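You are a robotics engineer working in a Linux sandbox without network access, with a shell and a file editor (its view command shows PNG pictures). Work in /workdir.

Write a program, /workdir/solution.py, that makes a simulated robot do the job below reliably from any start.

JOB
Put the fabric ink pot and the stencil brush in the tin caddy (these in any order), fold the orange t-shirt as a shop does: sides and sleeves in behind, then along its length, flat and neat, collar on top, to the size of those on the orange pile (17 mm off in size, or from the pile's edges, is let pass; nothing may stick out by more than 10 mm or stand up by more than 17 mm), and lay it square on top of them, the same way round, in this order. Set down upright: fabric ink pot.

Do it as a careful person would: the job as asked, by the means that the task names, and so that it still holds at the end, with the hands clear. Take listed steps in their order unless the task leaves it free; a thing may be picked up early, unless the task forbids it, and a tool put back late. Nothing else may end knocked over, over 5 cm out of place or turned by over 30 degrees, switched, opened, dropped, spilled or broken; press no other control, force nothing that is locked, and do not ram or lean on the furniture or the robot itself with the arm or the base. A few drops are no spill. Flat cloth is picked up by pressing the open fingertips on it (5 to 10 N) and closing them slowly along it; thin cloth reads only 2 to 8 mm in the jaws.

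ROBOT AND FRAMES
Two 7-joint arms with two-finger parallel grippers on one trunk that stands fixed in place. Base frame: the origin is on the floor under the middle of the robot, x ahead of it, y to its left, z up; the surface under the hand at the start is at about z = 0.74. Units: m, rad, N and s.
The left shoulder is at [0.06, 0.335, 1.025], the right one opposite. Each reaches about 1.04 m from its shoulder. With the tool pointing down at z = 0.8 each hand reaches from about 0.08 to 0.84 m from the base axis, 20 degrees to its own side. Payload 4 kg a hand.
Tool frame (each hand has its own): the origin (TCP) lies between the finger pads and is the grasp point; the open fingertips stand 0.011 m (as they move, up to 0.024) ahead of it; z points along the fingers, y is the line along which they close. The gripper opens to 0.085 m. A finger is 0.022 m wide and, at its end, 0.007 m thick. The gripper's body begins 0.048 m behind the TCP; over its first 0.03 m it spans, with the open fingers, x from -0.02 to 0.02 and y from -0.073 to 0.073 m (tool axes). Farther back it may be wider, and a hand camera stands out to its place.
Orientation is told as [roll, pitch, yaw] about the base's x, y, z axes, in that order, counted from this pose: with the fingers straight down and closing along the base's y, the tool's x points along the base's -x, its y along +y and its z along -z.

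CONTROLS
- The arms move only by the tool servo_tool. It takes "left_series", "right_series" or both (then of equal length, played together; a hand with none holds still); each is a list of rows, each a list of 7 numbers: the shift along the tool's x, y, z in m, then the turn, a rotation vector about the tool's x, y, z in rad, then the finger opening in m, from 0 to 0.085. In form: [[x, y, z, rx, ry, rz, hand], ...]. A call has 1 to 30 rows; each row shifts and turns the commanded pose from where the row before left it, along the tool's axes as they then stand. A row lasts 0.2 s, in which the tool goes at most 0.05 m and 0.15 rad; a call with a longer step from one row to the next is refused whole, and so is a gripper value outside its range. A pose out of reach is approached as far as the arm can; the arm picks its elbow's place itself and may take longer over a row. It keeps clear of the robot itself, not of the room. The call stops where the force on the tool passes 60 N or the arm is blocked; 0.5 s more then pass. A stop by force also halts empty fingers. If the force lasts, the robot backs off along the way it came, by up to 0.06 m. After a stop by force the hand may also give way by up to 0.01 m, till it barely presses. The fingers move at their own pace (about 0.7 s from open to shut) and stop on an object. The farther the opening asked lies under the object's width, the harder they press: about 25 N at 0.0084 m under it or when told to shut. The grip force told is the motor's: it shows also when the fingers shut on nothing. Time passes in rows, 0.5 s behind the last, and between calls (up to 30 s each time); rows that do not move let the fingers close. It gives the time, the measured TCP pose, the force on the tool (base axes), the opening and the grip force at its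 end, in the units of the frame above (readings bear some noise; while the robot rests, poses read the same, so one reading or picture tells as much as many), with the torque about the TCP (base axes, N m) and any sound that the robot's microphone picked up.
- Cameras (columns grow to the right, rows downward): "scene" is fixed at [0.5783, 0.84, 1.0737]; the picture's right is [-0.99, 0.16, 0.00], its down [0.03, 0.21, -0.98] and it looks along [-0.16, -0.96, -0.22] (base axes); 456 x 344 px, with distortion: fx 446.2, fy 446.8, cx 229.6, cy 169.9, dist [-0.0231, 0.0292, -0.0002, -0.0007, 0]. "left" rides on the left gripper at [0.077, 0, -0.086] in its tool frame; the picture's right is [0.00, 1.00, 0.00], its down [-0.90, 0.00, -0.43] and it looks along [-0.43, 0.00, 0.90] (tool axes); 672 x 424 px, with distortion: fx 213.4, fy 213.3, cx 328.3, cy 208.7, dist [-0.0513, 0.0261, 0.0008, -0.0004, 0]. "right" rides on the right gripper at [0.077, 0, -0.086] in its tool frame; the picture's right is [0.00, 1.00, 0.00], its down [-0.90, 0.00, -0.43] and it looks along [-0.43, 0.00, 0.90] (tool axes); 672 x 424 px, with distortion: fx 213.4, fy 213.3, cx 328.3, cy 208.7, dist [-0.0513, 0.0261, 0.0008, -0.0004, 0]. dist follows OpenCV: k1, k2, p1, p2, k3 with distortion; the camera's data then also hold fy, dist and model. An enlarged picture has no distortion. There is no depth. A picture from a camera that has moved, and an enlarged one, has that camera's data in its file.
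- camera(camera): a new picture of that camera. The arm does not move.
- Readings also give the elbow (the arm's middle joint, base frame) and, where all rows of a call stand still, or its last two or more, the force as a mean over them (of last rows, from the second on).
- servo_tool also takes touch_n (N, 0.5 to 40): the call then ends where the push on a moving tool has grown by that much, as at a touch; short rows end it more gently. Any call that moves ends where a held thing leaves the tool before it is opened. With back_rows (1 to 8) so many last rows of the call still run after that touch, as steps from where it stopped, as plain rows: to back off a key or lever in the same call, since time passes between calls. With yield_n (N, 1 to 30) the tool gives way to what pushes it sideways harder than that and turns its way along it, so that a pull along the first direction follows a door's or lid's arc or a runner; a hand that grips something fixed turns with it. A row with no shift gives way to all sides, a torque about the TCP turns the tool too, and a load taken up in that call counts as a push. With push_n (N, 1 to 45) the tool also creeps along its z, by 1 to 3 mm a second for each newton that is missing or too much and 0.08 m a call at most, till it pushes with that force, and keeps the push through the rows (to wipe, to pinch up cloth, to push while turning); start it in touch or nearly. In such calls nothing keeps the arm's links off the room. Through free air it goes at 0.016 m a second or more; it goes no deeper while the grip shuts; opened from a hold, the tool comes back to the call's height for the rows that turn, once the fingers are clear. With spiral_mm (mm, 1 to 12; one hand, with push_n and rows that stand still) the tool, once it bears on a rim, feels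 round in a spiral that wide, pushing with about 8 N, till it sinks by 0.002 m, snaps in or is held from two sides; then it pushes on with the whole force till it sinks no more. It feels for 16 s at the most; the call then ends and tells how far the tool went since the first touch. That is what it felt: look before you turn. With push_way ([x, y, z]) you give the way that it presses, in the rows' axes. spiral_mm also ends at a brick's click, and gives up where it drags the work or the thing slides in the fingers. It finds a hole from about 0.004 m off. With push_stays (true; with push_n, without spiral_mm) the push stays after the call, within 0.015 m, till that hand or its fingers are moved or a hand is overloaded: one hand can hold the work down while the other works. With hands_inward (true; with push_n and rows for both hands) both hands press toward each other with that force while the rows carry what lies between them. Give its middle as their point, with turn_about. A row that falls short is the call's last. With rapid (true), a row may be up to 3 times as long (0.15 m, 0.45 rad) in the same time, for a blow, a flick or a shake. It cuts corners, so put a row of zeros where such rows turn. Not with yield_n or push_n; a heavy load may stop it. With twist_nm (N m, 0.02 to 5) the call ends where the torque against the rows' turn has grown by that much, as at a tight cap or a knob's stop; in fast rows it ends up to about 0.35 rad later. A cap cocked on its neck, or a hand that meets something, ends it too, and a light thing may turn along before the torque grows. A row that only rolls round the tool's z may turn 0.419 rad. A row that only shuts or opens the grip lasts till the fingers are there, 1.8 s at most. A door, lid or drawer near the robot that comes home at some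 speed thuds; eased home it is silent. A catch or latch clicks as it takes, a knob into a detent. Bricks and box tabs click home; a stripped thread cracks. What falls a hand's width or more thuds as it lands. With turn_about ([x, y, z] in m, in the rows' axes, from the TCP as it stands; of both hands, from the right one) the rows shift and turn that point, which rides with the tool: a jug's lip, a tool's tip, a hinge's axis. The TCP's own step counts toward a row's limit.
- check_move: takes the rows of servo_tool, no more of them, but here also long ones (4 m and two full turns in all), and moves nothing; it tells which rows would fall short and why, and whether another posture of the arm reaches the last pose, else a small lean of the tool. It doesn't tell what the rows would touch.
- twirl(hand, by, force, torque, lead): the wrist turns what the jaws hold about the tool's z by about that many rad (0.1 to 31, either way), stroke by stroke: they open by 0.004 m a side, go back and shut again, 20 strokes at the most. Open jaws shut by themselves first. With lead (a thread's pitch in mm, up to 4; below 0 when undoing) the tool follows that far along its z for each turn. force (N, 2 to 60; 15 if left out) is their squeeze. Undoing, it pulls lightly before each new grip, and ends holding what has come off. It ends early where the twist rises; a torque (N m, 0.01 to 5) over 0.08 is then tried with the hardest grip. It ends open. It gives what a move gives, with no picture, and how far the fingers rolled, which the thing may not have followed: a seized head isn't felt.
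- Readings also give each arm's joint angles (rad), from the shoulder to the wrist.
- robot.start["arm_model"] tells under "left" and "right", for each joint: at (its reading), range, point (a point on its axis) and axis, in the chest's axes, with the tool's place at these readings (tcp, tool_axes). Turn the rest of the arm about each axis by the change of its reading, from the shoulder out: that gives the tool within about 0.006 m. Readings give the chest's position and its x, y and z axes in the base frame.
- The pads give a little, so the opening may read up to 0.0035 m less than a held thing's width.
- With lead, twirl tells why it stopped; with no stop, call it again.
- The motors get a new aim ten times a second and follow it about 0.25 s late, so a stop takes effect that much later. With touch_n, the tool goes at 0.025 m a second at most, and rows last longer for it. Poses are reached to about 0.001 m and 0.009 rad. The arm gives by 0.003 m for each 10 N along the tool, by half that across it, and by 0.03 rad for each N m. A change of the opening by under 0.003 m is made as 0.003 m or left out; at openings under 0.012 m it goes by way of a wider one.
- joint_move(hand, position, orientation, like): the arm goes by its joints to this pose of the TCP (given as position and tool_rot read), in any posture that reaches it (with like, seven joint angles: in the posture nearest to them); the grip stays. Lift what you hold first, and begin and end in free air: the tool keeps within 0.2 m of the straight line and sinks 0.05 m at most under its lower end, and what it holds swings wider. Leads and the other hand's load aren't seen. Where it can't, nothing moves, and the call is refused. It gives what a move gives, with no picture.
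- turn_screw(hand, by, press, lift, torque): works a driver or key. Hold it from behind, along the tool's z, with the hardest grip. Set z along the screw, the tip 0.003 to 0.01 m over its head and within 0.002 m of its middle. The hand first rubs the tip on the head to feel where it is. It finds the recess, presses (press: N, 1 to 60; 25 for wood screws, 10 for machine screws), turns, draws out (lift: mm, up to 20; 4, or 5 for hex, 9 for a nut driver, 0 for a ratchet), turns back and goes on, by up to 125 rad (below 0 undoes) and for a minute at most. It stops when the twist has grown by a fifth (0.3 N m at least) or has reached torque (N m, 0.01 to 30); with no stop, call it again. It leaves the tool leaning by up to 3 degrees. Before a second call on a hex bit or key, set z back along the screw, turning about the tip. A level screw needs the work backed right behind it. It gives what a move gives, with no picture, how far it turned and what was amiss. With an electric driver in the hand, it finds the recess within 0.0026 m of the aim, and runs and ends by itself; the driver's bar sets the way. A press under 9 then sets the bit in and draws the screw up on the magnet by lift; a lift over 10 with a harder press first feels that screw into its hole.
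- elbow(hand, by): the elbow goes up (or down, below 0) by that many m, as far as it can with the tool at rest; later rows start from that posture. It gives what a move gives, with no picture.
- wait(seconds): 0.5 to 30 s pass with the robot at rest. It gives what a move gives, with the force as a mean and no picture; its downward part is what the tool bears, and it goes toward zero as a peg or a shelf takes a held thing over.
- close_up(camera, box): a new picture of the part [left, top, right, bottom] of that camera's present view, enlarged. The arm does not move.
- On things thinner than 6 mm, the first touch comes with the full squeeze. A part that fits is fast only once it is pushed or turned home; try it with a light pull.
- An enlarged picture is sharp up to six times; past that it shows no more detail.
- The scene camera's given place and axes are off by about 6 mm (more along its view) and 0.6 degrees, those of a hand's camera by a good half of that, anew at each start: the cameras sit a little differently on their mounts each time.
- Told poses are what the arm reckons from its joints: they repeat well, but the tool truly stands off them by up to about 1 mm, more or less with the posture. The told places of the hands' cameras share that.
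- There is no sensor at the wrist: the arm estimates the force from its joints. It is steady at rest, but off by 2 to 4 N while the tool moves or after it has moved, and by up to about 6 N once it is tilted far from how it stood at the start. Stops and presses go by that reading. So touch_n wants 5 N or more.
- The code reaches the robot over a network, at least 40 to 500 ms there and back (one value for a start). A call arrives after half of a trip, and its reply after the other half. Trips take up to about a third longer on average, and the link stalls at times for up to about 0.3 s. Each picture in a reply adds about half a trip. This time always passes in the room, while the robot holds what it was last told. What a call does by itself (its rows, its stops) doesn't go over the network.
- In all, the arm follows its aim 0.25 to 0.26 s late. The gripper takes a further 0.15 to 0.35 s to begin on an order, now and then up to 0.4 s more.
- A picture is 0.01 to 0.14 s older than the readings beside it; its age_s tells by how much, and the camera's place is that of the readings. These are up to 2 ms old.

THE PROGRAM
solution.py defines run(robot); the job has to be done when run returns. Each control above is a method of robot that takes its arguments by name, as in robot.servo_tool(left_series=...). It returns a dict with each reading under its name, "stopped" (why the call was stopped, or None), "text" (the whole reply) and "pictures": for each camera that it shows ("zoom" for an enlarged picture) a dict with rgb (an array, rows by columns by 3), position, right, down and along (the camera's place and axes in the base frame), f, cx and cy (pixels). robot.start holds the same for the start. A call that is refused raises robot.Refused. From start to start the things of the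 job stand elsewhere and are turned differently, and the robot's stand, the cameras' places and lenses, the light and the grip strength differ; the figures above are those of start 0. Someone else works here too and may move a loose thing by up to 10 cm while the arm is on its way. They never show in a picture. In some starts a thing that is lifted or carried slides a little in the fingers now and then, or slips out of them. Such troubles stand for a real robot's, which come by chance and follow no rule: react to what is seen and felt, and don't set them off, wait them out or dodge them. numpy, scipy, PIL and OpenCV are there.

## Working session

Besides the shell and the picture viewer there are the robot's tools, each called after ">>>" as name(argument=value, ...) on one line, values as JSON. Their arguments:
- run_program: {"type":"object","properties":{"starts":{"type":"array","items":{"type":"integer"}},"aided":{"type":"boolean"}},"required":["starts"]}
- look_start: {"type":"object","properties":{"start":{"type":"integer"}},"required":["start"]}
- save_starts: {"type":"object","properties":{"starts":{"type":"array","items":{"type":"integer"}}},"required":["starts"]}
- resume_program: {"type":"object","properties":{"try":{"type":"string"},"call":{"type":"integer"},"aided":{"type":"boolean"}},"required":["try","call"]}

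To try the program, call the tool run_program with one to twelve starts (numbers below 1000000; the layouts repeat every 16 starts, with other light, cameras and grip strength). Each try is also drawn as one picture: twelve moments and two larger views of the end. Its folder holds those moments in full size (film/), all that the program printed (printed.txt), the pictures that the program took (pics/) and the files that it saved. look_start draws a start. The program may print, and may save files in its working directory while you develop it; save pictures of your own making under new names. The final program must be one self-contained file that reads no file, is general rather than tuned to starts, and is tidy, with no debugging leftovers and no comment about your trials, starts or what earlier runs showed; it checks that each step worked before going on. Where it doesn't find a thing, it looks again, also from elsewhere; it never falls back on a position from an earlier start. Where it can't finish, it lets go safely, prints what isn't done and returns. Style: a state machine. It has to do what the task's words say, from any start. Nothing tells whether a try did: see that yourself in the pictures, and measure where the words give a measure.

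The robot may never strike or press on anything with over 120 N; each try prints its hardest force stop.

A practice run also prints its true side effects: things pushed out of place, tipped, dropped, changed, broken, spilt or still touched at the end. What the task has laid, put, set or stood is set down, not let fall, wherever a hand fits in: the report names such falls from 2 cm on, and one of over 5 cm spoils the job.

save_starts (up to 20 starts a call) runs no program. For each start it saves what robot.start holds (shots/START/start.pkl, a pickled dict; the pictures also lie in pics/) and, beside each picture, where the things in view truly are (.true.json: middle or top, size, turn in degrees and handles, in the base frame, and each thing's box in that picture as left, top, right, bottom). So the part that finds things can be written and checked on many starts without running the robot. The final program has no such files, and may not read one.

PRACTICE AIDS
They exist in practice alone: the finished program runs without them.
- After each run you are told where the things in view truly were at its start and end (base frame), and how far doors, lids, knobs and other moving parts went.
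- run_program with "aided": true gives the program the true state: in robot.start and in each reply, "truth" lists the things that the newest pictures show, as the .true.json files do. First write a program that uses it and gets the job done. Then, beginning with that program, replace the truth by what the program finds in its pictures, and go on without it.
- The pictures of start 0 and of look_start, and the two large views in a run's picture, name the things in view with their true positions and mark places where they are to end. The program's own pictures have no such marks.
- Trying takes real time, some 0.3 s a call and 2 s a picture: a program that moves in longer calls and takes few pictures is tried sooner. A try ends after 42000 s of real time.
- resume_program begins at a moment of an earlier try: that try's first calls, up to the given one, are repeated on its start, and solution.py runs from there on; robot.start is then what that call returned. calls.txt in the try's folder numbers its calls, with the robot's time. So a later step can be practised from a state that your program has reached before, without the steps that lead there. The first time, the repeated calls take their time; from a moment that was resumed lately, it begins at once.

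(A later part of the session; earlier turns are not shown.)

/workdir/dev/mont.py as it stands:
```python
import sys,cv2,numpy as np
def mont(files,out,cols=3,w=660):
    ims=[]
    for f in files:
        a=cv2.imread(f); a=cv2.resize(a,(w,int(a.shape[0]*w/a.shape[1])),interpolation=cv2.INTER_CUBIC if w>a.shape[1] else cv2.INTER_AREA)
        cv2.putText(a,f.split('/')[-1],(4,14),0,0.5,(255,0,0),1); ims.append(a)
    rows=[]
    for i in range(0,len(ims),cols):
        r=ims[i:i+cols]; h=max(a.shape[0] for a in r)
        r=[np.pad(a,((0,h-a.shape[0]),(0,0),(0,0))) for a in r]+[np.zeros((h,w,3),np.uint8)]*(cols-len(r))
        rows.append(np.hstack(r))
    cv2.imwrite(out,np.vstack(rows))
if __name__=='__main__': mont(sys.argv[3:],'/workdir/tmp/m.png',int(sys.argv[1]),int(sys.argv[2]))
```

>>> run_program(starts=[0,1,7], aided=true)

```text
start 0: the program ran to its end; ended at 76 s after 21 calls; force stops 0; side effects: none; picture: runs/006_start0/film.png
truly, at the start (base frame, m): fabric ink pot middle [0.51, -0.214, 0.766], turned -98.0 degrees; tin caddy top [0.735, -0.365, 0.743], turned -90.0 degrees; stencil brush middle [0.545, 0.254, 0.787], turned -113.0 degrees; orange t-shirt middle [0.646, -0.005, 0.742], its own corners (two of the hem, then the upper outer ends) [[0.415, 0.161, 0.742], [0.415, -0.172, 0.742], [0.761, -0.258, 0.743], [0.761, 0.247, 0.743]], the middle of its top edge [0.849, -0.005, 0.742], 100% lying open; folded orange t-shirt middle [0.536, -0.36, 0.771], turned -89.0 degrees; folded orange t-shirt middle [0.535, -0.368, 0.75], turned -91.0 degrees; tin caddy middle [0.735, -0.365, 0.755], turned -90.0 degrees
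truly, at the end (base frame, m): fabric ink pot middle [0.745, -0.324, 0.77], turned 172.0 degrees; tin caddy top [0.735, -0.363, 0.743], turned -90.0 degrees; stencil brush middle [0.747, -0.399, 0.791], turned -163.0 degrees; orange t-shirt middle [0.672, 0.008, 0.746], its own corners (two of the hem, then the upper outer ends) [[0.844, 0.183, 0.755], [0.849, -0.136, 0.755], [0.56, -0.187, 0.759], [0.543, 0.177, 0.741]], the middle of its top edge [0.472, -0.004, 0.75], 86% lying open; folded orange t-shirt middle [0.536, -0.36, 0.771], turned -89.0 degrees; checked napkin middle [0.607, 0.469, 0.76], its own corners [[0.706, 0.527, 0.741], [0.653, 0.406, 0.741], [0.652, 0.416, 0.756], [0.493, 0.545, 0.741]], 28% lying open; folded orange t-shirt middle [0.535, -0.368, 0.75], turned -91.0 degrees; tin caddy middle [0.735, -0.363, 0.755], turned -90.0 degrees
] q [ 0.4  0.4  0.   1.8 -0.   0.9 -2. ]
[10] t=55.8 real=36 joint_move like [ 0.4  0.4  0.   1.8 -0.   0.9  1.2] e=0.0000 
    r [ 0.45 -0.16  0.9 ] F [0.6, -0.6, 1.3] w 0.0853 gf 0.1 el [ 0.23 -0.27  1.4 ] q [ 0.4  0.4 -0.   1.8  0.   0.9  1.1]
[11] t=57.5 real=38 servo_tool approach 
    l [0.437 0.139 0.77 ] F [-0.1, 0.3, 1.9] w 0.0277 gf 0.0 el [0.3  0.21 1.35] q [ 0.5  0.7  0.   1.9 -0.   0.5 -2. ]
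    r [ 0.437 -0.15   0.77 ] F [-0.4, -0.2, 0.3] w 0.0284 gf 0.0 el [ 0.3  -0.23  1.35] q [ 0.4  0.7 -0.   2.   0.   0.5  1.1]
[12] t=60.5 real=63 servo_tool pinch 
    l [0.437 0.139 0.767] F [-1.4, 1.3, 8.1] w 0.004 gf 16.8 el [0.3  0.21 1.35] q [ 0.5  0.7  0.   1.9 -0.1  0.5 -2. ]
    r [ 0.437 -0.149  0.767] F [-0.2, -0.7, 6.5] w 0.0036 gf 24.5 el [ 0.3  -0.22  1.35] q [ 0.4  0.7 -0.   2.   0.   0.5  1.1]
[14] t=65.2 real=142 servo_tool lift 
    l [0.402 0.141 1.207] F [0.8, -0.4, 2.0] w 0.0036 gf 16.3 el [0.01 0.41 1.43] q [ 1.  -0.2 -0.   1.9  0.8  1.1 -2.9]
    r [ 0.403 -0.152  1.206] F [2.5, 2.3, -1.4] w 0.0032 gf 24.4 el [-0.01 -0.41  1.43] q [ 0.8 -0.3 -0.1  1.9  0.8  1.1  0.3]
    TRUTH {'corners': [[0.444, -0.193, 0.849], [0.437, 0.18, 0.85], [0.37, 0.158, 0.872], [0.376, -0.176, 0.863]], 'top_z': 1.2, 'own_corners': [[0.419, 0.163, 1.178], [0.418, -0.165, 1.172], [0.385, -0.182, 0.857], [0.379, 0.161, 0.858]], 'neck': [0.389, -0.007, 0.792]}
[16] t=71.1 real=218 servo_tool lay 
    l [0.834 0.164 0.785] F [-0.3, -1.3, 1.2] w 0.0036 gf 15.6 el [0.43 0.26 1.22] q [ 0.2  1.1 -0.2  1.   0.5  0.5 -2.2]
    r [ 0.833 -0.126  0.782] F [-0.3, -1.0, 0.1] w 0.0032 gf 24.5 el [ 0.43 -0.25  1.2 ] q [ 0.2  1.1 -0.3  1.   0.6  0.6  0.8]
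    TRUTH {'corners': [[0.853, -0.144, 0.75], [0.851, 0.184, 0.764], [0.536, 0.183, 0.754], [0.575, -0.202, 0.766]], 'top_z': 0.778, 'own_corners': [[0.836, 0.185, 0.755], [0.836, -0.14, 0.746], [0.56, -0.187, 0.759], [0.543, 0.177, 0.741]], 'neck': [0.472, -0.004, 0.75]}
[18] t=75.0 real=243 servo_tool release 
    l [0.62  0.185 1.002] F [0.8, -0.8, 0.5] w 0.0853 gf 0.0 el [0.33 0.31 1.34] q [ 0.1  0.7 -0.4  1.   0.3  1.5 -2. ]
    r [ 0.62  -0.105  1.003] F [0.4, -1.7, 1.3] w 0.0853 gf 0.0 el [ 0.35 -0.27  1.32] q [ 0.2  0.8 -0.5  0.9  0.3  1.5  1. ]
    TRUTH {'corners': [[0.87, -0.144, 0.748], [0.865, 0.185, 0.752], [0.536, 0.183, 0.754], [0.575, -0.202, 0.765]], 'top_z': 0.778, 'own_corners': [[0.844, 0.183, 0.755], [0.849, -0.136, 0.755], [0.56, -0.187, 0.759], [0.543, 0.177, 0.741]], 'neck': [0.472, -0.004, 0.75]}

start 1: the program ran to its end; ended at 85 s after 21 calls; force stops 0; side effects: none; picture: runs/006_start1/film.png
truly, at the start (base frame, m): fabric ink pot middle [0.573, -0.209, 0.766], turned -89.0 degrees; tin caddy top [0.735, -0.365, 0.743], turned -90.0 degrees; stencil brush middle [0.595, 0.273, 0.787], turned -57.0 degrees; orange t-shirt middle [0.646, -0.005, 0.742], its own corners (two of the hem, then the upper outer ends) [[0.415, 0.161, 0.742], [0.415, -0.172, 0.742], [0.761, -0.258, 0.743], [0.761, 0.247, 0.743]], the middle of its top edge [0.849, -0.005, 0.742], 100% lying open; folded orange t-shirt middle [0.536, -0.36, 0.771], turned -89.0 degrees; folded orange t-shirt middle [0.535, -0.368, 0.75], turned -91.0 degrees; checked napkin middle [0.607, 0.469, 0.76], its own corners [[0.706, 0.527, 0.741], [0.653, 0.406, 0.741], [0.652, 0.416, 0.756], [0.493, 0.545, 0.741]], 28% lying open; tin caddy middle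 [0.735, -0.365, 0.755], turned -90.0 degrees
truly, at the end (base frame, m): fabric ink pot middle [0.744, -0.326, 0.77], turned -175.0 degrees; stencil brush middle [0.744, -0.4, 0.791], turned -103.0 degrees; orange t-shirt middle [0.662, 0.012, 0.745], its own corners (two of the hem, then the upper outer ends) [[0.849, 0.18, 0.762], [0.847, -0.143, 0.752], [0.546, -0.21, 0.742], [0.55, 0.172, 0.741]], the middle of its top edge [0.458, 0.01, 0.745], 89% lying open; folded orange t-shirt middle [0.536, -0.36, 0.771], turned -89.0 degrees; checked napkin middle [0.607, 0.469, 0.76], its own corners [[0.706, 0.527, 0.741], [0.653, 0.406, 0.741], [0.652, 0.416, 0.756], [0.493, 0.545, 0.741]], 28% lying open; folded orange t-shirt middle [0.535, -0.368, 0.75], turned -91.0 degrees; tin caddy middle [0.735, -0.364, 0.755], turned -90.0 degrees
.23 0.26 1.4 ] q [ 0.5  0.4  0.1  1.8 -0.   0.9 -2. ]
[10] t=57.9 real=38 joint_move like [ 0.4  0.4  0.   1.8 -0.   0.9  1.2] e=0.0000 
    r [ 0.45 -0.16  0.9 ] F [0.4, -1.1, 0.1] w 0.0853 gf 0.0 el [ 0.23 -0.26  1.41] q [ 0.4  0.4 -0.   1.8  0.   0.9  1.2]
[11] t=59.7 real=40 servo_tool approach 
    l [0.429 0.138 0.771] F [-0.8, 1.6, -0.6] w 0.0343 gf 0.0 el [0.29 0.21 1.35] q [ 0.5  0.7  0.   2.  -0.   0.5 -2. ]
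    r [ 0.428 -0.15   0.77 ] F [0.2, 0.4, 1.2] w 0.0337 gf 0.1 el [ 0.3  -0.22  1.35] q [ 0.4  0.7 -0.   2.   0.   0.5  1.1]
[12] t=68.5 real=119 servo_tool pinch 
    l [0.43  0.138 0.766] F [0.1, 0.7, 7.0] w 0.0037 gf 27.3 el [0.3  0.21 1.35] q [ 0.5  0.7  0.   2.  -0.   0.5 -2. ]
    r [ 0.43  -0.15   0.767] F [0.0, -0.6, 6.3] w 0.0044 gf 8.0 el [ 0.3  -0.22  1.35] q [ 0.4  0.7 -0.   2.   0.   0.5  1.1]
[14] t=73.5 real=163 servo_tool lift 
    l [0.404 0.14  1.206] F [-0.6, 1.2, 0.0] w 0.0037 gf 26.9 el [0.01 0.41 1.44] q [ 1.  -0.2 -0.   1.9  0.8  1.1 -2.8]
    r [ 0.405 -0.148  1.207] F [1.6, 0.6, -0.1] w 0.0044 gf 7.5 el [-0.   -0.41  1.43] q [ 0.9 -0.2 -0.1  1.9  0.8  1.1  0.4]
    TRUTH {'corners': [[0.466, -0.182, 0.837], [0.47, 0.16, 0.843], [0.4, 0.177, 0.861], [0.397, -0.199, 0.859]], 'top_z': 1.2, 'own_corners': [[0.419, 0.161, 1.188], [0.423, -0.168, 1.188], [0.407, -0.198, 0.845], [0.41, 0.175, 0.848]], 'neck': [0.398, 0.001, 0.783]}
[16] t=79.4 real=206 servo_tool lay 
    l [0.835 0.166 0.785] F [-2.1, 0.2, 0.2] w 0.0037 gf 26.6 el [0.43 0.27 1.21] q [ 0.2  1.1 -0.2  1.   0.6  0.6 -2.2]
    r [ 0.833 -0.125  0.784] F [0.8, 0.4, 0.2] w 0.0044 gf 7.6 el [ 0.43 -0.25  1.2 ] q [ 0.2  1.1 -0.3  1.   0.6  0.6  0.8]
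    TRUTH {'corners': [[0.853, -0.144, 0.752], [0.852, 0.183, 0.764], [0.549, 0.184, 0.752], [0.551, -0.22, 0.746]], 'top_z': 0.774, 'own_corners': [[0.843, 0.186, 0.763], [0.843, -0.146, 0.758], [0.546, -0.21, 0.743], [0.55, 0.172, 0.741]], 'neck': [0.458, 0.01, 0.745]}
[18] t=83.5 real=220 servo_tool release 
    l [0.621 0.186 1.003] F [-0.2, 1.9, 0.4] w 0.0847 gf 0.1 el [0.34 0.32 1.34] q [ 0.1  0.7 -0.4  1.   0.3  1.5 -2. ]
    r [ 0.62  -0.105  1.002] F [-1.0, -1.0, -1.7] w 0.0853 gf 0.0 el [ 0.35 -0.28  1.32] q [ 0.2  0.8 -0.5  0.9  0.3  1.5  1. ]
    TRUTH {'corners': [[0.865, -0.145, 0.749], [0.86, 0.181, 0.752], [0.549, 0.184, 0.753], [0.551, -0.22, 0.745]], 'top_z': 0.768, 'own_corners': [[0.849, 0.18, 0.762], [0.847, -0.143, 0.752], [0.546, -0.21, 0.742], [0.55, 0.172, 0.741]], 'neck': [0.458, 0.01, 0.745]}

start 7: the program crashed; ended at 21 s after 4 calls; force stops 0; side effects: fabric ink pot was let fall 3 cm into its place; picture: runs/006_start7/film.png
truly, at the start (base frame, m): fabric ink pot middle [0.479, -0.207, 0.766], turned -101.0 degrees; tin caddy top [0.735, -0.365, 0.743], turned -90.0 degrees; stencil brush middle [0.573, 0.186, 0.787], turned -126.0 degrees; orange t-shirt middle [0.646, -0.005, 0.742], its own corners (two of the hem, then the upper outer ends) [[0.415, 0.161, 0.742], [0.415, -0.172, 0.742], [0.761, -0.258, 0.743], [0.761, 0.247, 0.743]], the middle of its top edge [0.849, -0.005, 0.742], 100% lying open; folded orange t-shirt middle [0.536, -0.36, 0.771], turned -89.0 degrees; folded orange t-shirt middle [0.535, -0.368, 0.75], turned -91.0 degrees; tin caddy middle [0.735, -0.365, 0.755], turned -90.0 degrees; checked napkin middle [0.607, 0.469, 0.76], its own corners [[0.706, 0.527, 0.741],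 [0.653, 0.406, 0.741], [0.652, 0.416, 0.756], [0.493, 0.545, 0.741]], 28% lying open
truly, at the end (base frame, m): fabric ink pot middle [0.531, -0.207, 0.766], turned -115.0 degrees; tin caddy top [0.735, -0.365, 0.743], turned -90.0 degrees; stencil brush middle [0.573, 0.186, 0.787], turned -126.0 degrees; orange t-shirt middle [0.646, -0.005, 0.742], its own corners (two of the hem, then the upper outer ends) [[0.415, 0.161, 0.742], [0.415, -0.172, 0.742], [0.761, -0.258, 0.743], [0.761, 0.247, 0.743]], the middle of its top edge [0.849, -0.005, 0.742], 100% lying open; folded orange t-shirt middle [0.536, -0.36, 0.771], turned -89.0 degrees; folded orange t-shirt middle [0.535, -0.368, 0.75], turned -91.0 degrees; tin caddy middle [0.735, -0.365, 0.755], turned -90.0 degrees; checked napkin middle [0.607, 0.469, 0.76], its own corners [[0.706, 0.527, 0.741], [0.653, 0.406, 0.741], [0.652, 0.416, 0.756], [0.493, 0.545, 0.741]], 28% lying open
[1] t=7.8 real=5 joint_move like [ 0.4  0.4  0.2  1.6 -0.1  1.2  0.1] e=0.0000 
    r [ 0.5  -0.2   0.98] F [0.0, -0.3, -1.1] w 0.0853 gf 0.0 el [ 0.22 -0.26  1.41] q [ 0.4  0.4  0.2  1.6 -0.1  1.2  0.2]
[2] t=15.1 real=9 joint_move like [-0.2  0.2  0.   1.8 -0.   1.2  0.3] e=0.0000 
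    l [0.42 0.42 1.  ] F [-0.5, 0.6, 1.2] w 0.0853 gf 0.1 el [0.14 0.35 1.44] q [-0.2  0.2  0.   1.8 -0.   1.2  0.3]
Traceback (most recent call last):
  File "solution.py", line 152, in run
    clear(b)
    ~~~~~^^^
  File "solution.py", line 112, in clear
    must(b,{'right':(g+[0,0,0.08],A,0.07)},{'right':(g,A,0.07),'v':0.02},{'right':(None,None,0.035),'n':1},{'right':(g+[0,0,0.06],A,None)},{'right':(t+[0,0,0.06],B,None)},{'right':(t,B,None),'v':0.015},{'right':(None,None,0.066),'n':1},{'right':(t+[-0.03,0,0.13],B,None)},tag=None)
    ~~~~^^^^^^^^^^^^^^^^^^^^^^^^^^^^^^^^^^^^^^^^^^^^^^^^^^^^^^^^^^^^^^^^^^^^^^^^^^^^^^^^^^^^^^^^^^^^^^^^^^^^^^^^^^^^^^^^^^^^^^^^^^^^^^^^^^^^^^^^^^^^^^^^^^^^^^^^^^^^^^^^^^^^^^^^^^^^^^^^^^^^^^^^^^^^^^^^^^^^^^^^^^^^^^^^^^^^^^^^^^^^^^^^^^^^^^^^^^^^^^^^^^^^^^^^^^^^^^^^^^^^^^^^^^^^^^^^^
  File "solution.py", line 102, in must
    b.pic('scene'); raise RuntimeError('fell short '+h+' '+str(t[-1]))
                    ^^^^^^^^^^^^^^^^^^^^^^^^^^^^^^^^^^^^^^^^^^^^^^^^^^
RuntimeError: fell short right [ 0.715 -0.325  0.912]
```

```bash
cd /workdir; ls; cat dev/lib0.py; cat dev/e4.py; ls runs/006_start0 runs/006_start0/film runs/006_start0/pics
```

```text
dev
pics
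runs
shots
solution.py
start0
tmp
import numpy as np, cv2, time, json, pickle
from scipy.spatial.transform import Rotation as Rot
R0=np.diag([-1.0,1.0,-1.0])
def rpy(r=0,p=0,y=0): return Rot.from_euler('xyz',[r,p,y]).as_matrix()@R0
def down(yaw=0,pitch=0,roll=0):
    """yaw about the tool's own axis first, then lean in base axes (degrees)"""
    return Rot.from_euler('zyx',np.radians([yaw,pitch,roll])).as_matrix()@R0
def rx(a): return Rot.from_euler('x',a,degrees=True).as_matrix()
def ry(a): return Rot.from_euler('y',a,degrees=True).as_matrix()
def tcp(tip,R): return np.array(tip,float)-R[:,2]*0.0225
def thing(b,name):
    return [t for t in b.last['truth'] if t['name']==name]
class Bot:
    def __init__(s,robot):
        s.r=robot; s.last=robot.start; s.grip={h:min(0.085,robot.start[h+'_grip_width']) for h in ('left','right')}
        s.t0=time.time(); s.n=0; s.cams=dict(robot.start['pictures'])
    def pose(s,h): return np.array(s.last[h+'_position']),rpy(*s.last[h+'_tool_rot'])
    def log(s,tag=''):
        d=s.last
        print(f"[{s.n}] t={d['clock']:.1f} real={time.time()-s.t0:.0f} {tag}",(d['stopped'] or '')[:90])
        for h in ('left','right'):
            if s.show is None or h in s.show:
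                print('   ',h[0],np.round(d[h+'_position'],3),'F',d[h+'_wrist_force'],'w',d[h+'_grip_width'],'gf',d[h+'_grasp_force'],'el',np.round(d[h+'_elbow'],2),'q',np.round(d[h+'_joint angles'],1))
        for l in d['text'].split('\n'):
            if 'reach' in l or 'sound' in l or 'short' in l: print('    !!',l[:230])
    show=None
    def truth(s,name='orange t-shirt'):
        for t in s.last.get('truth',[]) or []:
            if t['name']==name: print('    TRUTH',{k:v for k,v in t.items() if k in('corners','top_z','own_corners','neck')})
    def call(s,f,tag='',**k):
        r=getattr(s.r,f)(**k); s.n+=1
        s.last={**s.last,**r}
        s.show=[h for h in ('left','right') if h+'_series' in k or k.get('hand')==h]
        if tag is not None: s.log(f+' '+tag)
        return r
    def pic(s,c):
        s.cams[c]=s.call('camera',tag=None,camera=c)['pictures'][c]; return s.cams[c]
    def path(s,wps,v=0.04,w=0.13):
        """wps: list of dict hand->(p,R,g), optional 'n','v'. returns per-hand list of poses"""
        hands=[h for h in ('left','right') if any(h in x for x in wps)]
        cur={h:(*s.pose(h),s.grip[h]) for h in hands}; out={h:[] for h in hands}
        for x in wps:
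            tg={}
            for h in hands:
                t=x.get(h,(None,None,None)); tg[h]=tuple(cur[h][i] if t[i] is None else (np.array(t[i],float) if i<2 else t[i]) for i in range(3))
            n=x.get('n',1)
            for h in hands:
                n=max(n,int(np.ceil(np.linalg.norm(tg[h][0]-cur[h][0])/x.get('v',v)-1e-9)),int(np.ceil(Rot.from_matrix(cur[h][1].T@tg[h][1]).magnitude()/w-1e-9)))
            for h in hands:
                rv=Rot.from_matrix(cur[h][1].T@tg[h][1]).as_rotvec()
                for i in range(1,n+1):
                    a=i/n
                    out[h].append((cur[h][0]+a*(tg[h][0]-cur[h][0]),cur[h][1]@Rot.from_rotvec(a*rv).as_matrix(),cur[h][2]+a*(tg[h][2]-cur[h][2])))
                cur[h]=tg[h]
        return out
    def go(s,*wps,tag='',v=0.04,**opt):
        P=s.path(wps,v=v); n=len(next(iter(P.values())))
        for i in range(0,n,30):
            k={}
            for h,L in P.items():
                p,R=s.pose(h); rows=[]
                for q,Q,g in L[i:i+30]:
                    d=R.T@(q-p); rv=Rot.from_matrix(R.T@Q).as_rotvec()
                    d*=min(1,0.0499/(np.linalg.norm(d)+1e-12)); rv*=min(1,0.149/(np.linalg.norm(rv)+1e-12))
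                    rows.append([*map(float,d),*map(float,rv),float(np.clip(g,0,0.085))]); p=p+R@d; R=R@Rot.from_rotvec(rv).as_matrix()
                k[h+'_series']=rows; s.grip[h]=rows[-1][6]
            r=s.call('servo_tool',tag=tag,**k,**opt)
            if r['stopped']: break
        return r
    def spin(s,**by):
        n=int(np.ceil(max(abs(np.radians(a)) for a in by.values())/0.41))
        return s.call('servo_tool',tag='spin',**{h+'_series':[[0,0,0,0,0,-float(np.radians(a))/n,s.grip[h]]]*n for h,a in by.items()})
    def zoom(s,c,P,m=10):
        p=s.cams[c]; d=np.array(P)-p['position']; z=d@p['along']
        u=p['f']*(d@p['right'])/z+p['cx']; v=p['f']*(d@p['down'])/z+p['cy']; H,W=p['rgb'].shape[:2]
        return s.call('close_up',tag=None,camera=c,box=[int(max(0,u.min()-m)),int(max(0,v.min()-m)),int(min(W,u.max()+m)),int(min(H,v.max()+m))])['pictures']['zoom']
    def fk(s,h,q):
        m=s.r.start['arm_model'][h]; C=np.array(s.r.start['chest position']); R=np.eye(3); t=np.zeros(3); pts=[]
        for i in range(7):
            p=np.array(m['point'][i]); pts.append(R@p+t+C)
            Q=cv2.Rodrigues(np.array(m['axis'][i])*(q[i]-m['at'][i]))[0]
            t=R@(p-Q@p)+t; R=R@Q
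        return R@np.array(m['tcp'])+t+C, R@np.array(m['tool_axes']).T, np.array(pts)
    def ik(s,h,p,R,sw=0):
        from scipy.optimize import least_squares
        def f(q):
            a,B,P=s.fk(h,q); u=P[5]-P[1]; u/=np.linalg.norm(u); side=np.cross([0,0,1],u); side/=np.linalg.norm(side); up=np.cross(u,side)
            e=P[3]-P[1]
            return np.r_[a-p,0.3*cv2.Rodrigues(B.T@R)[0].ravel(),0.1*(np.arctan2(e@side,e@up)-np.radians(sw))]
        q0=np.array([0,0.7,0,1.4,0,1.0,0.]); r=least_squares(f,q0,max_nfev=40)
        return (r.x+np.pi)%(2*np.pi)-np.pi,np.linalg.norm(r.fun[:6])
    def jump(s,h,p,R,sw=0):
        q,e=s.ik(h,np.array(p,float),R,sw)
        return s.call('joint_move',tag=f'like {np.round(q,1)} e={e:.4f}',hand=h,position=[float(v) for v in p],orientation=[float(v) for v in Rot.from_matrix(R@R0).as_euler('xyz')],like=[float(v) for v in q])
def rz(a): return Rot.from_euler('z',a,degrees=True).as_matrix()
def box(x0,x1,y0,y1,z0,z1): return [[x,y,z] for x in(x0,x1) for y in(y0,y1) for z in(z0,z1)]
def must(b,*wps,**k):
    r=b.go(*wps,**k)
    for h in ('left','right'):
        t=[w[h][0] for w in wps if h in w and w[h][0] is not None]
        if t and np.linalg.norm(b.pose(h)[0]-t[-1])>0.008:
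            b.pic('scene'); raise RuntimeError('fell short '+h+' '+str(t[-1]))
    return r
def pinch(b,op,hands=('left','right'),f=7):
    b.go({**{h:(None,None,op) for h in hands},'n':2},{**{h:(None,None,0.0) for h in hands},'n':3},push_n=f,tag='pinch')
def clear(b):
    T={t['name']:t for t in b.last['truth'] if 'centre' in t}
    cad=np.array(T['tin caddy']['centre']); pot=np.array(T['fabric ink pot']['centre']); br=np.array(T['stencil brush']['centre'])
    A=rz(90)@ry(-15)@down(180); B=ry(-15)@down(180)
    b.jump('right',[0.5,-0.2,0.98],down(200),5); b.jump('left',[0.42,0.42,1.0],down(180),0)
    g=pot+[0,0,0.012]; t=cad+[0.01,0.04,0]; t[2]=g[2]+0.004
    must(b,{'right':(g+[0,0,0.08],A,0.07)},{'right':(g,A,0.07),'v':0.02},{'right':(None,None,0.035),'n':1},{'right':(g+[0,0,0.06],A,None)},{'right':(t+[0,0,0.06],B,None)},{'right':(t,B,None),'v':0.015},{'right':(None,None,0.066),'n':1},{'right':(t+[-0.03,0,0.13],B,None)},tag=None)
    A=rz(50)@ry(-30)@down(180); B=ry(-30)@down(180)
    g=br+[0,0,0.025]; t=cad+[0.01,-0.035,0]; t[2]=g[2]+0.0035
    must(b,{'right':(g+[0,0,0.1],A,0.06)},tag=None)
    must(b,{'right':(g,A,0.06),'v':0.02},{'right':(None,None,0.012),'n':1},{'right':(g+[0,0,0.07],A,None)},tag=None)
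    must(b,{'right':(t+[0,0,0.07],B,None)},{'right':(t,B,None),'v':0.015},{'right':(None,None,0.05),'n':1},{'right':(t+[-0.04,0,0.1],B,None)},{'right':([0.5,-0.2,0.98],down(180),0.085)},tag='cleared')
def which(robot,table):
    for k,(x,y) in table.items():
        if abs(robot.start['left_position'][0]-x)<0.002 and abs(robot.start['left_position'][1]-y)<0.002: return k
STARTS={0:(0.4375,0.1415),1:(0.5208,0.1579),2:(0.4539,0.0742),4:(0.4544,0.0711),6:(0.5267,0.1335),7:(0.5246,0.1404),11:(0.5288,0.1247)}
def hemflip(b,op,inset):
    cy=-0.005; D=0.145; x0=0.415+inset
    def both(x,z,g=None,pitch=0,y=cy,**k):
        A=ry(-pitch)@down(270)
        return {'left':(tcp([x,y+D,z],A),A,g),'right':(tcp([x,y-D,z],A),A,g),**k}
    b.jump('left',[0.45,0.16,0.9],down(270),0); b.jump('right',[0.45,-0.16,0.9],down(270),0)
    must(b,both(x0,0.80,op),both(x0,0.748,op,v=0.03),tag='approach')
    pinch(b,op); b.pic('left')
    must(b,both(0.50,0.95,pitch=20),both(0.47,1.19,pitch=50),both(0.42,1.195,pitch=50),v=0.03,tag='lift')
    b.pic('scene'); b.truth()
    must(b,both(0.47,1.16,pitch=50),both(0.80,0.82,pitch=35,y=0.02),both(0.845,0.765,pitch=30,y=0.02),v=0.028,tag='lay')
    b.pic('scene'); b.truth()
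    b.go({'left':(None,None,0.03),'right':(None,None,0.03),'n':1},both(0.86,0.81,pitch=35,y=0.02,v=0.02),both(0.62,0.98,pitch=0,y=0.04,g=0.085),tag='release')
    b.pic('left'); b.pic('right'); b.pic('scene'); b.truth()
def ridgeflip(b):
    op=0.03; yf=0.087; L=0.1875
    def both(x,y,z,turn=0,roll=0,g=None,lean=30,**k):
        Z=rz(turn); A=Z@rx(-roll)@ry(-lean)@down(180); B=Z@rx(-roll)@down(180); c=np.array([x,y,z])
        return {'left':(tcp(c+Z[:,0]*L+[0,0,0.004],A),A,g),'right':(tcp(c-Z[:,0]*L,B),B,g),**k}
    b.jump('left',[0.62,0.2,0.95],ry(-20)@down(180),10)
    must(b,both(0.6275,yf,0.82,g=op),both(0.6275,yf,0.748,g=op,v=0.03),tag='approach')
    pinch(b,op)
    must(b,both(0.6275,0.03,0.92),both(0.58,0.02,1.10,turn=10,lean=35),both(0.50,0.03,1.105,turn=50,roll=15,lean=25),both(0.42,0.04,1.105,turn=90,roll=20,lean=15),v=0.03,tag='lift')
    b.pic('scene'); b.truth()
    must(b,both(0.46,0.04,1.07,90,20,lean=15),both(0.73,0.04,0.80,90,20,lean=15),both(0.76,0.04,0.762,90,15,lean=15),v=0.028,tag='lay')
    b.pic('scene'); b.truth()
    b.go({'left':(None,None,0.025),'right':(None,None,0.025),'n':1},both(0.765,0.04,0.81,90,20,lean=15,v=0.02),both(0.55,0.04,1.0,90,0,0.085,lean=0),tag='release')
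    b.pic('left'); b.pic('right'); b.pic('scene'); b.truth()
def run(robot):
    b=Bot(robot); s=which(robot,STARTS)
    clear(b)
    if s==1: hemflip(b,0.034,0.014)
    if s==0: hemflip(b,0.028,0.022)
    if s==7: ridgeflip(b)
runs/006_start0:
calls.txt
film
film.png
pics
printed.txt
solution.py

runs/006_start0/film:
00_0s.png
01_9s.png
02_16s.png
03_32s.png
04_42s.png
05_51s.png
06_58s.png
07_65s.png
08_65s.png
09_71s.png
10_76s.png
11_76s.png

runs/006_start0/pics:
000_left.json
000_left.png
000_right.json
000_right.png
000_scene.json
000_scene.png
020_left.json
020_left.png
023_scene.json
023_scene.png
026_scene.json
026_scene.png
028_left.json
028_left.png
029_right.json
029_right.png
030_scene.json
030_scene.png
```

View /workdir/runs/006_start0/film.png

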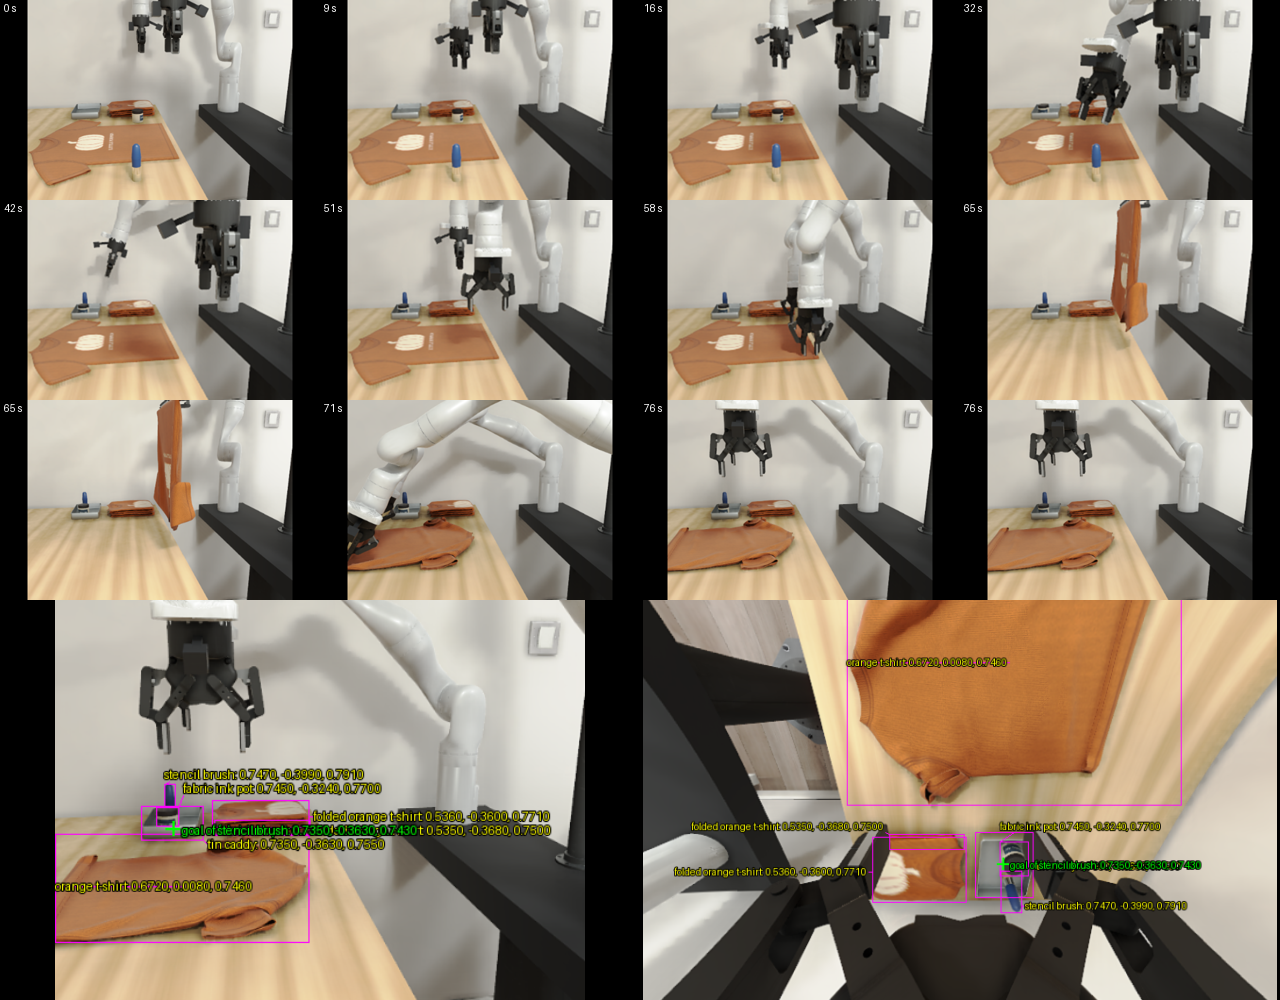

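```bash
cd /workdir; python3 dev/mont.py 2 672 runs/006_start0/pics/028_left.png runs/006_start0/pics/029_right.png runs/006_start1/pics/028_left.png runs/006_start1/pics/029_right.png runs/006_start0/pics/030_scene.png runs/006_start1/pics/030_scene.png; cat dev/util.py; grep TRUTH runs/006_start0/printed.txt | cut -c1-900
```

```text
import numpy as np, cv2, json, pickle
def project(pic, P):
    P=np.asarray(P,float); d=P-np.asarray(pic['position'])
    z=d@np.asarray(pic['along']); z=np.where(z>1e-3,z,np.nan)
    x=d@np.asarray(pic['right'])/z; y=d@np.asarray(pic['down'])/z
    k1,k2,p1,p2,k3=pic.get('dist',[0]*5) if pic.get('dist') is not None else [0]*5
    r2=x*x+y*y; g=1+r2*(k1+r2*(k2+r2*k3))
    xd=x*g+2*p1*x*y+p2*(r2+2*x*x); yd=y*g+p1*(r2+2*y*y)+2*p2*x*y
    return np.stack([pic['f']*xd+pic['cx'],pic.get('fy',pic['f'])*yd+pic['cy']],-1)
def ortho(pic,z,x0=0.3,x1=1.0,y0=-0.6,y1=0.5,res=0.001):
    xs=np.arange(x1,x0,-res); ys=np.arange(y1,y0,-res)
    X,Y=np.meshgrid(xs,ys,indexing='ij')
    uv=np.nan_to_num(project(pic,np.stack([X,Y,np.full_like(X,z)],-1)),nan=-10).astype(np.float32)
    return cv2.remap(pic['rgb'],uv[...,0],uv[...,1],cv2.INTER_CUBIC)
def grid(img,x1=1.0,y1=0.5,res=0.001,step=0.05):
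    img=img.copy(); h,w=img.shape[:2]
    ov=img.copy()
    for x in np.arange(np.floor(x1/step)*step,x1-h*res,-step):
        r=int(round((x1-x)/res)); cv2.line(ov,(0,r),(w,r),(0,255,255),1); cv2.putText(img,f'{x:.2f}',(0,r-2),0,0.4,(0,0,255),1);cv2.putText(ov,f'{x:.2f}',(0,r-2),0,0.4,(0,0,255),1)
    for y in np.arange(np.floor(y1/step)*step,y1-w*res,-step):
        c=int(round((y1-y)/res)); cv2.line(ov,(c,0),(c,h),(0,255,255),1); cv2.putText(img,f'{y:.2f}',(c+2,12),0,0.35,(0,0,255),1);cv2.putText(ov,f'{y:.2f}',(c+2,12),0,0.35,(0,0,255),1)
    return cv2.addWeighted(img,0.7,ov,0.3,0)
def loadpic(png):
    p=json.load(open(png[:-4]+'.json'))
    p={k:(np.array(v) if isinstance(v,list) else v) for k,v in p.items()}
    p['rgb']=cv2.imread(png)[:,:,::-1].copy(); return p
def save(name,rgb): cv2.imwrite(name,np.ascontiguousarray(rgb[:,:,::-1]))
def start(s): return pickle.load(open(f'/workdir/shots/{s}/start.pkl','rb'))
    TRUTH {'corners': [[0.444, -0.193, 0.849], [0.437, 0.18, 0.85], [0.37, 0.158, 0.872], [0.376, -0.176, 0.863]], 'top_z': 1.2, 'own_corners': [[0.419, 0.163, 1.178], [0.418, -0.165, 1.172], [0.385, -0.182, 0.857], [0.379, 0.161, 0.858]], 'neck': [0.389, -0.007, 0.792]}
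    TRUTH {'corners': [[0.853, -0.144, 0.75], [0.851, 0.184, 0.764], [0.536, 0.183, 0.754], [0.575, -0.202, 0.766]], 'top_z': 0.778, 'own_corners': [[0.836, 0.185, 0.755], [0.836, -0.14, 0.746], [0.56, -0.187, 0.759], [0.543, 0.177, 0.741]], 'neck': [0.472, -0.004, 0.75]}
    TRUTH {'corners': [[0.87, -0.144, 0.748], [0.865, 0.185, 0.752], [0.536, 0.183, 0.754], [0.575, -0.202, 0.765]], 'top_z': 0.778, 'own_corners': [[0.844, 0.183, 0.755], [0.849, -0.136, 0.755], [0.56, -0.187, 0.759], [0.543, 0.177, 0.741]], 'neck': [0.472, -0.004, 0.75]}[ WARN:0@0.024] global loadsave.cpp:275 findDecoder imread_('runs/006_start1/pics/028_left.png'): can't open/read file: check file path/integrity
Traceback (most recent call last):
  File "/workdir/dev/mont.py", line 13, in <module>
    if __name__=='__main__': mont(sys.argv[3:],'/workdir/tmp/m.png',int(sys.argv[1]),int(sys.argv[2]))
                             ~~~~^^^^^^^^^^^^^^^^^^^^^^^^^^^^^^^^^^^^^^^^^^^^^^^^^^^^^^^^^^^^^^^^^^^^^
  File "/workdir/dev/mont.py", line 5, in mont
    a=cv2.imread(f); a=cv2.resize(a,(w,int(a.shape[0]*w/a.shape[1])),interpolation=cv2.INTER_CUBIC if w>a.shape[1] else cv2.INTER_AREA)
                                           ^^^^^^^
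AttributeError: 'NoneType' object has no attribute 'shape'
```

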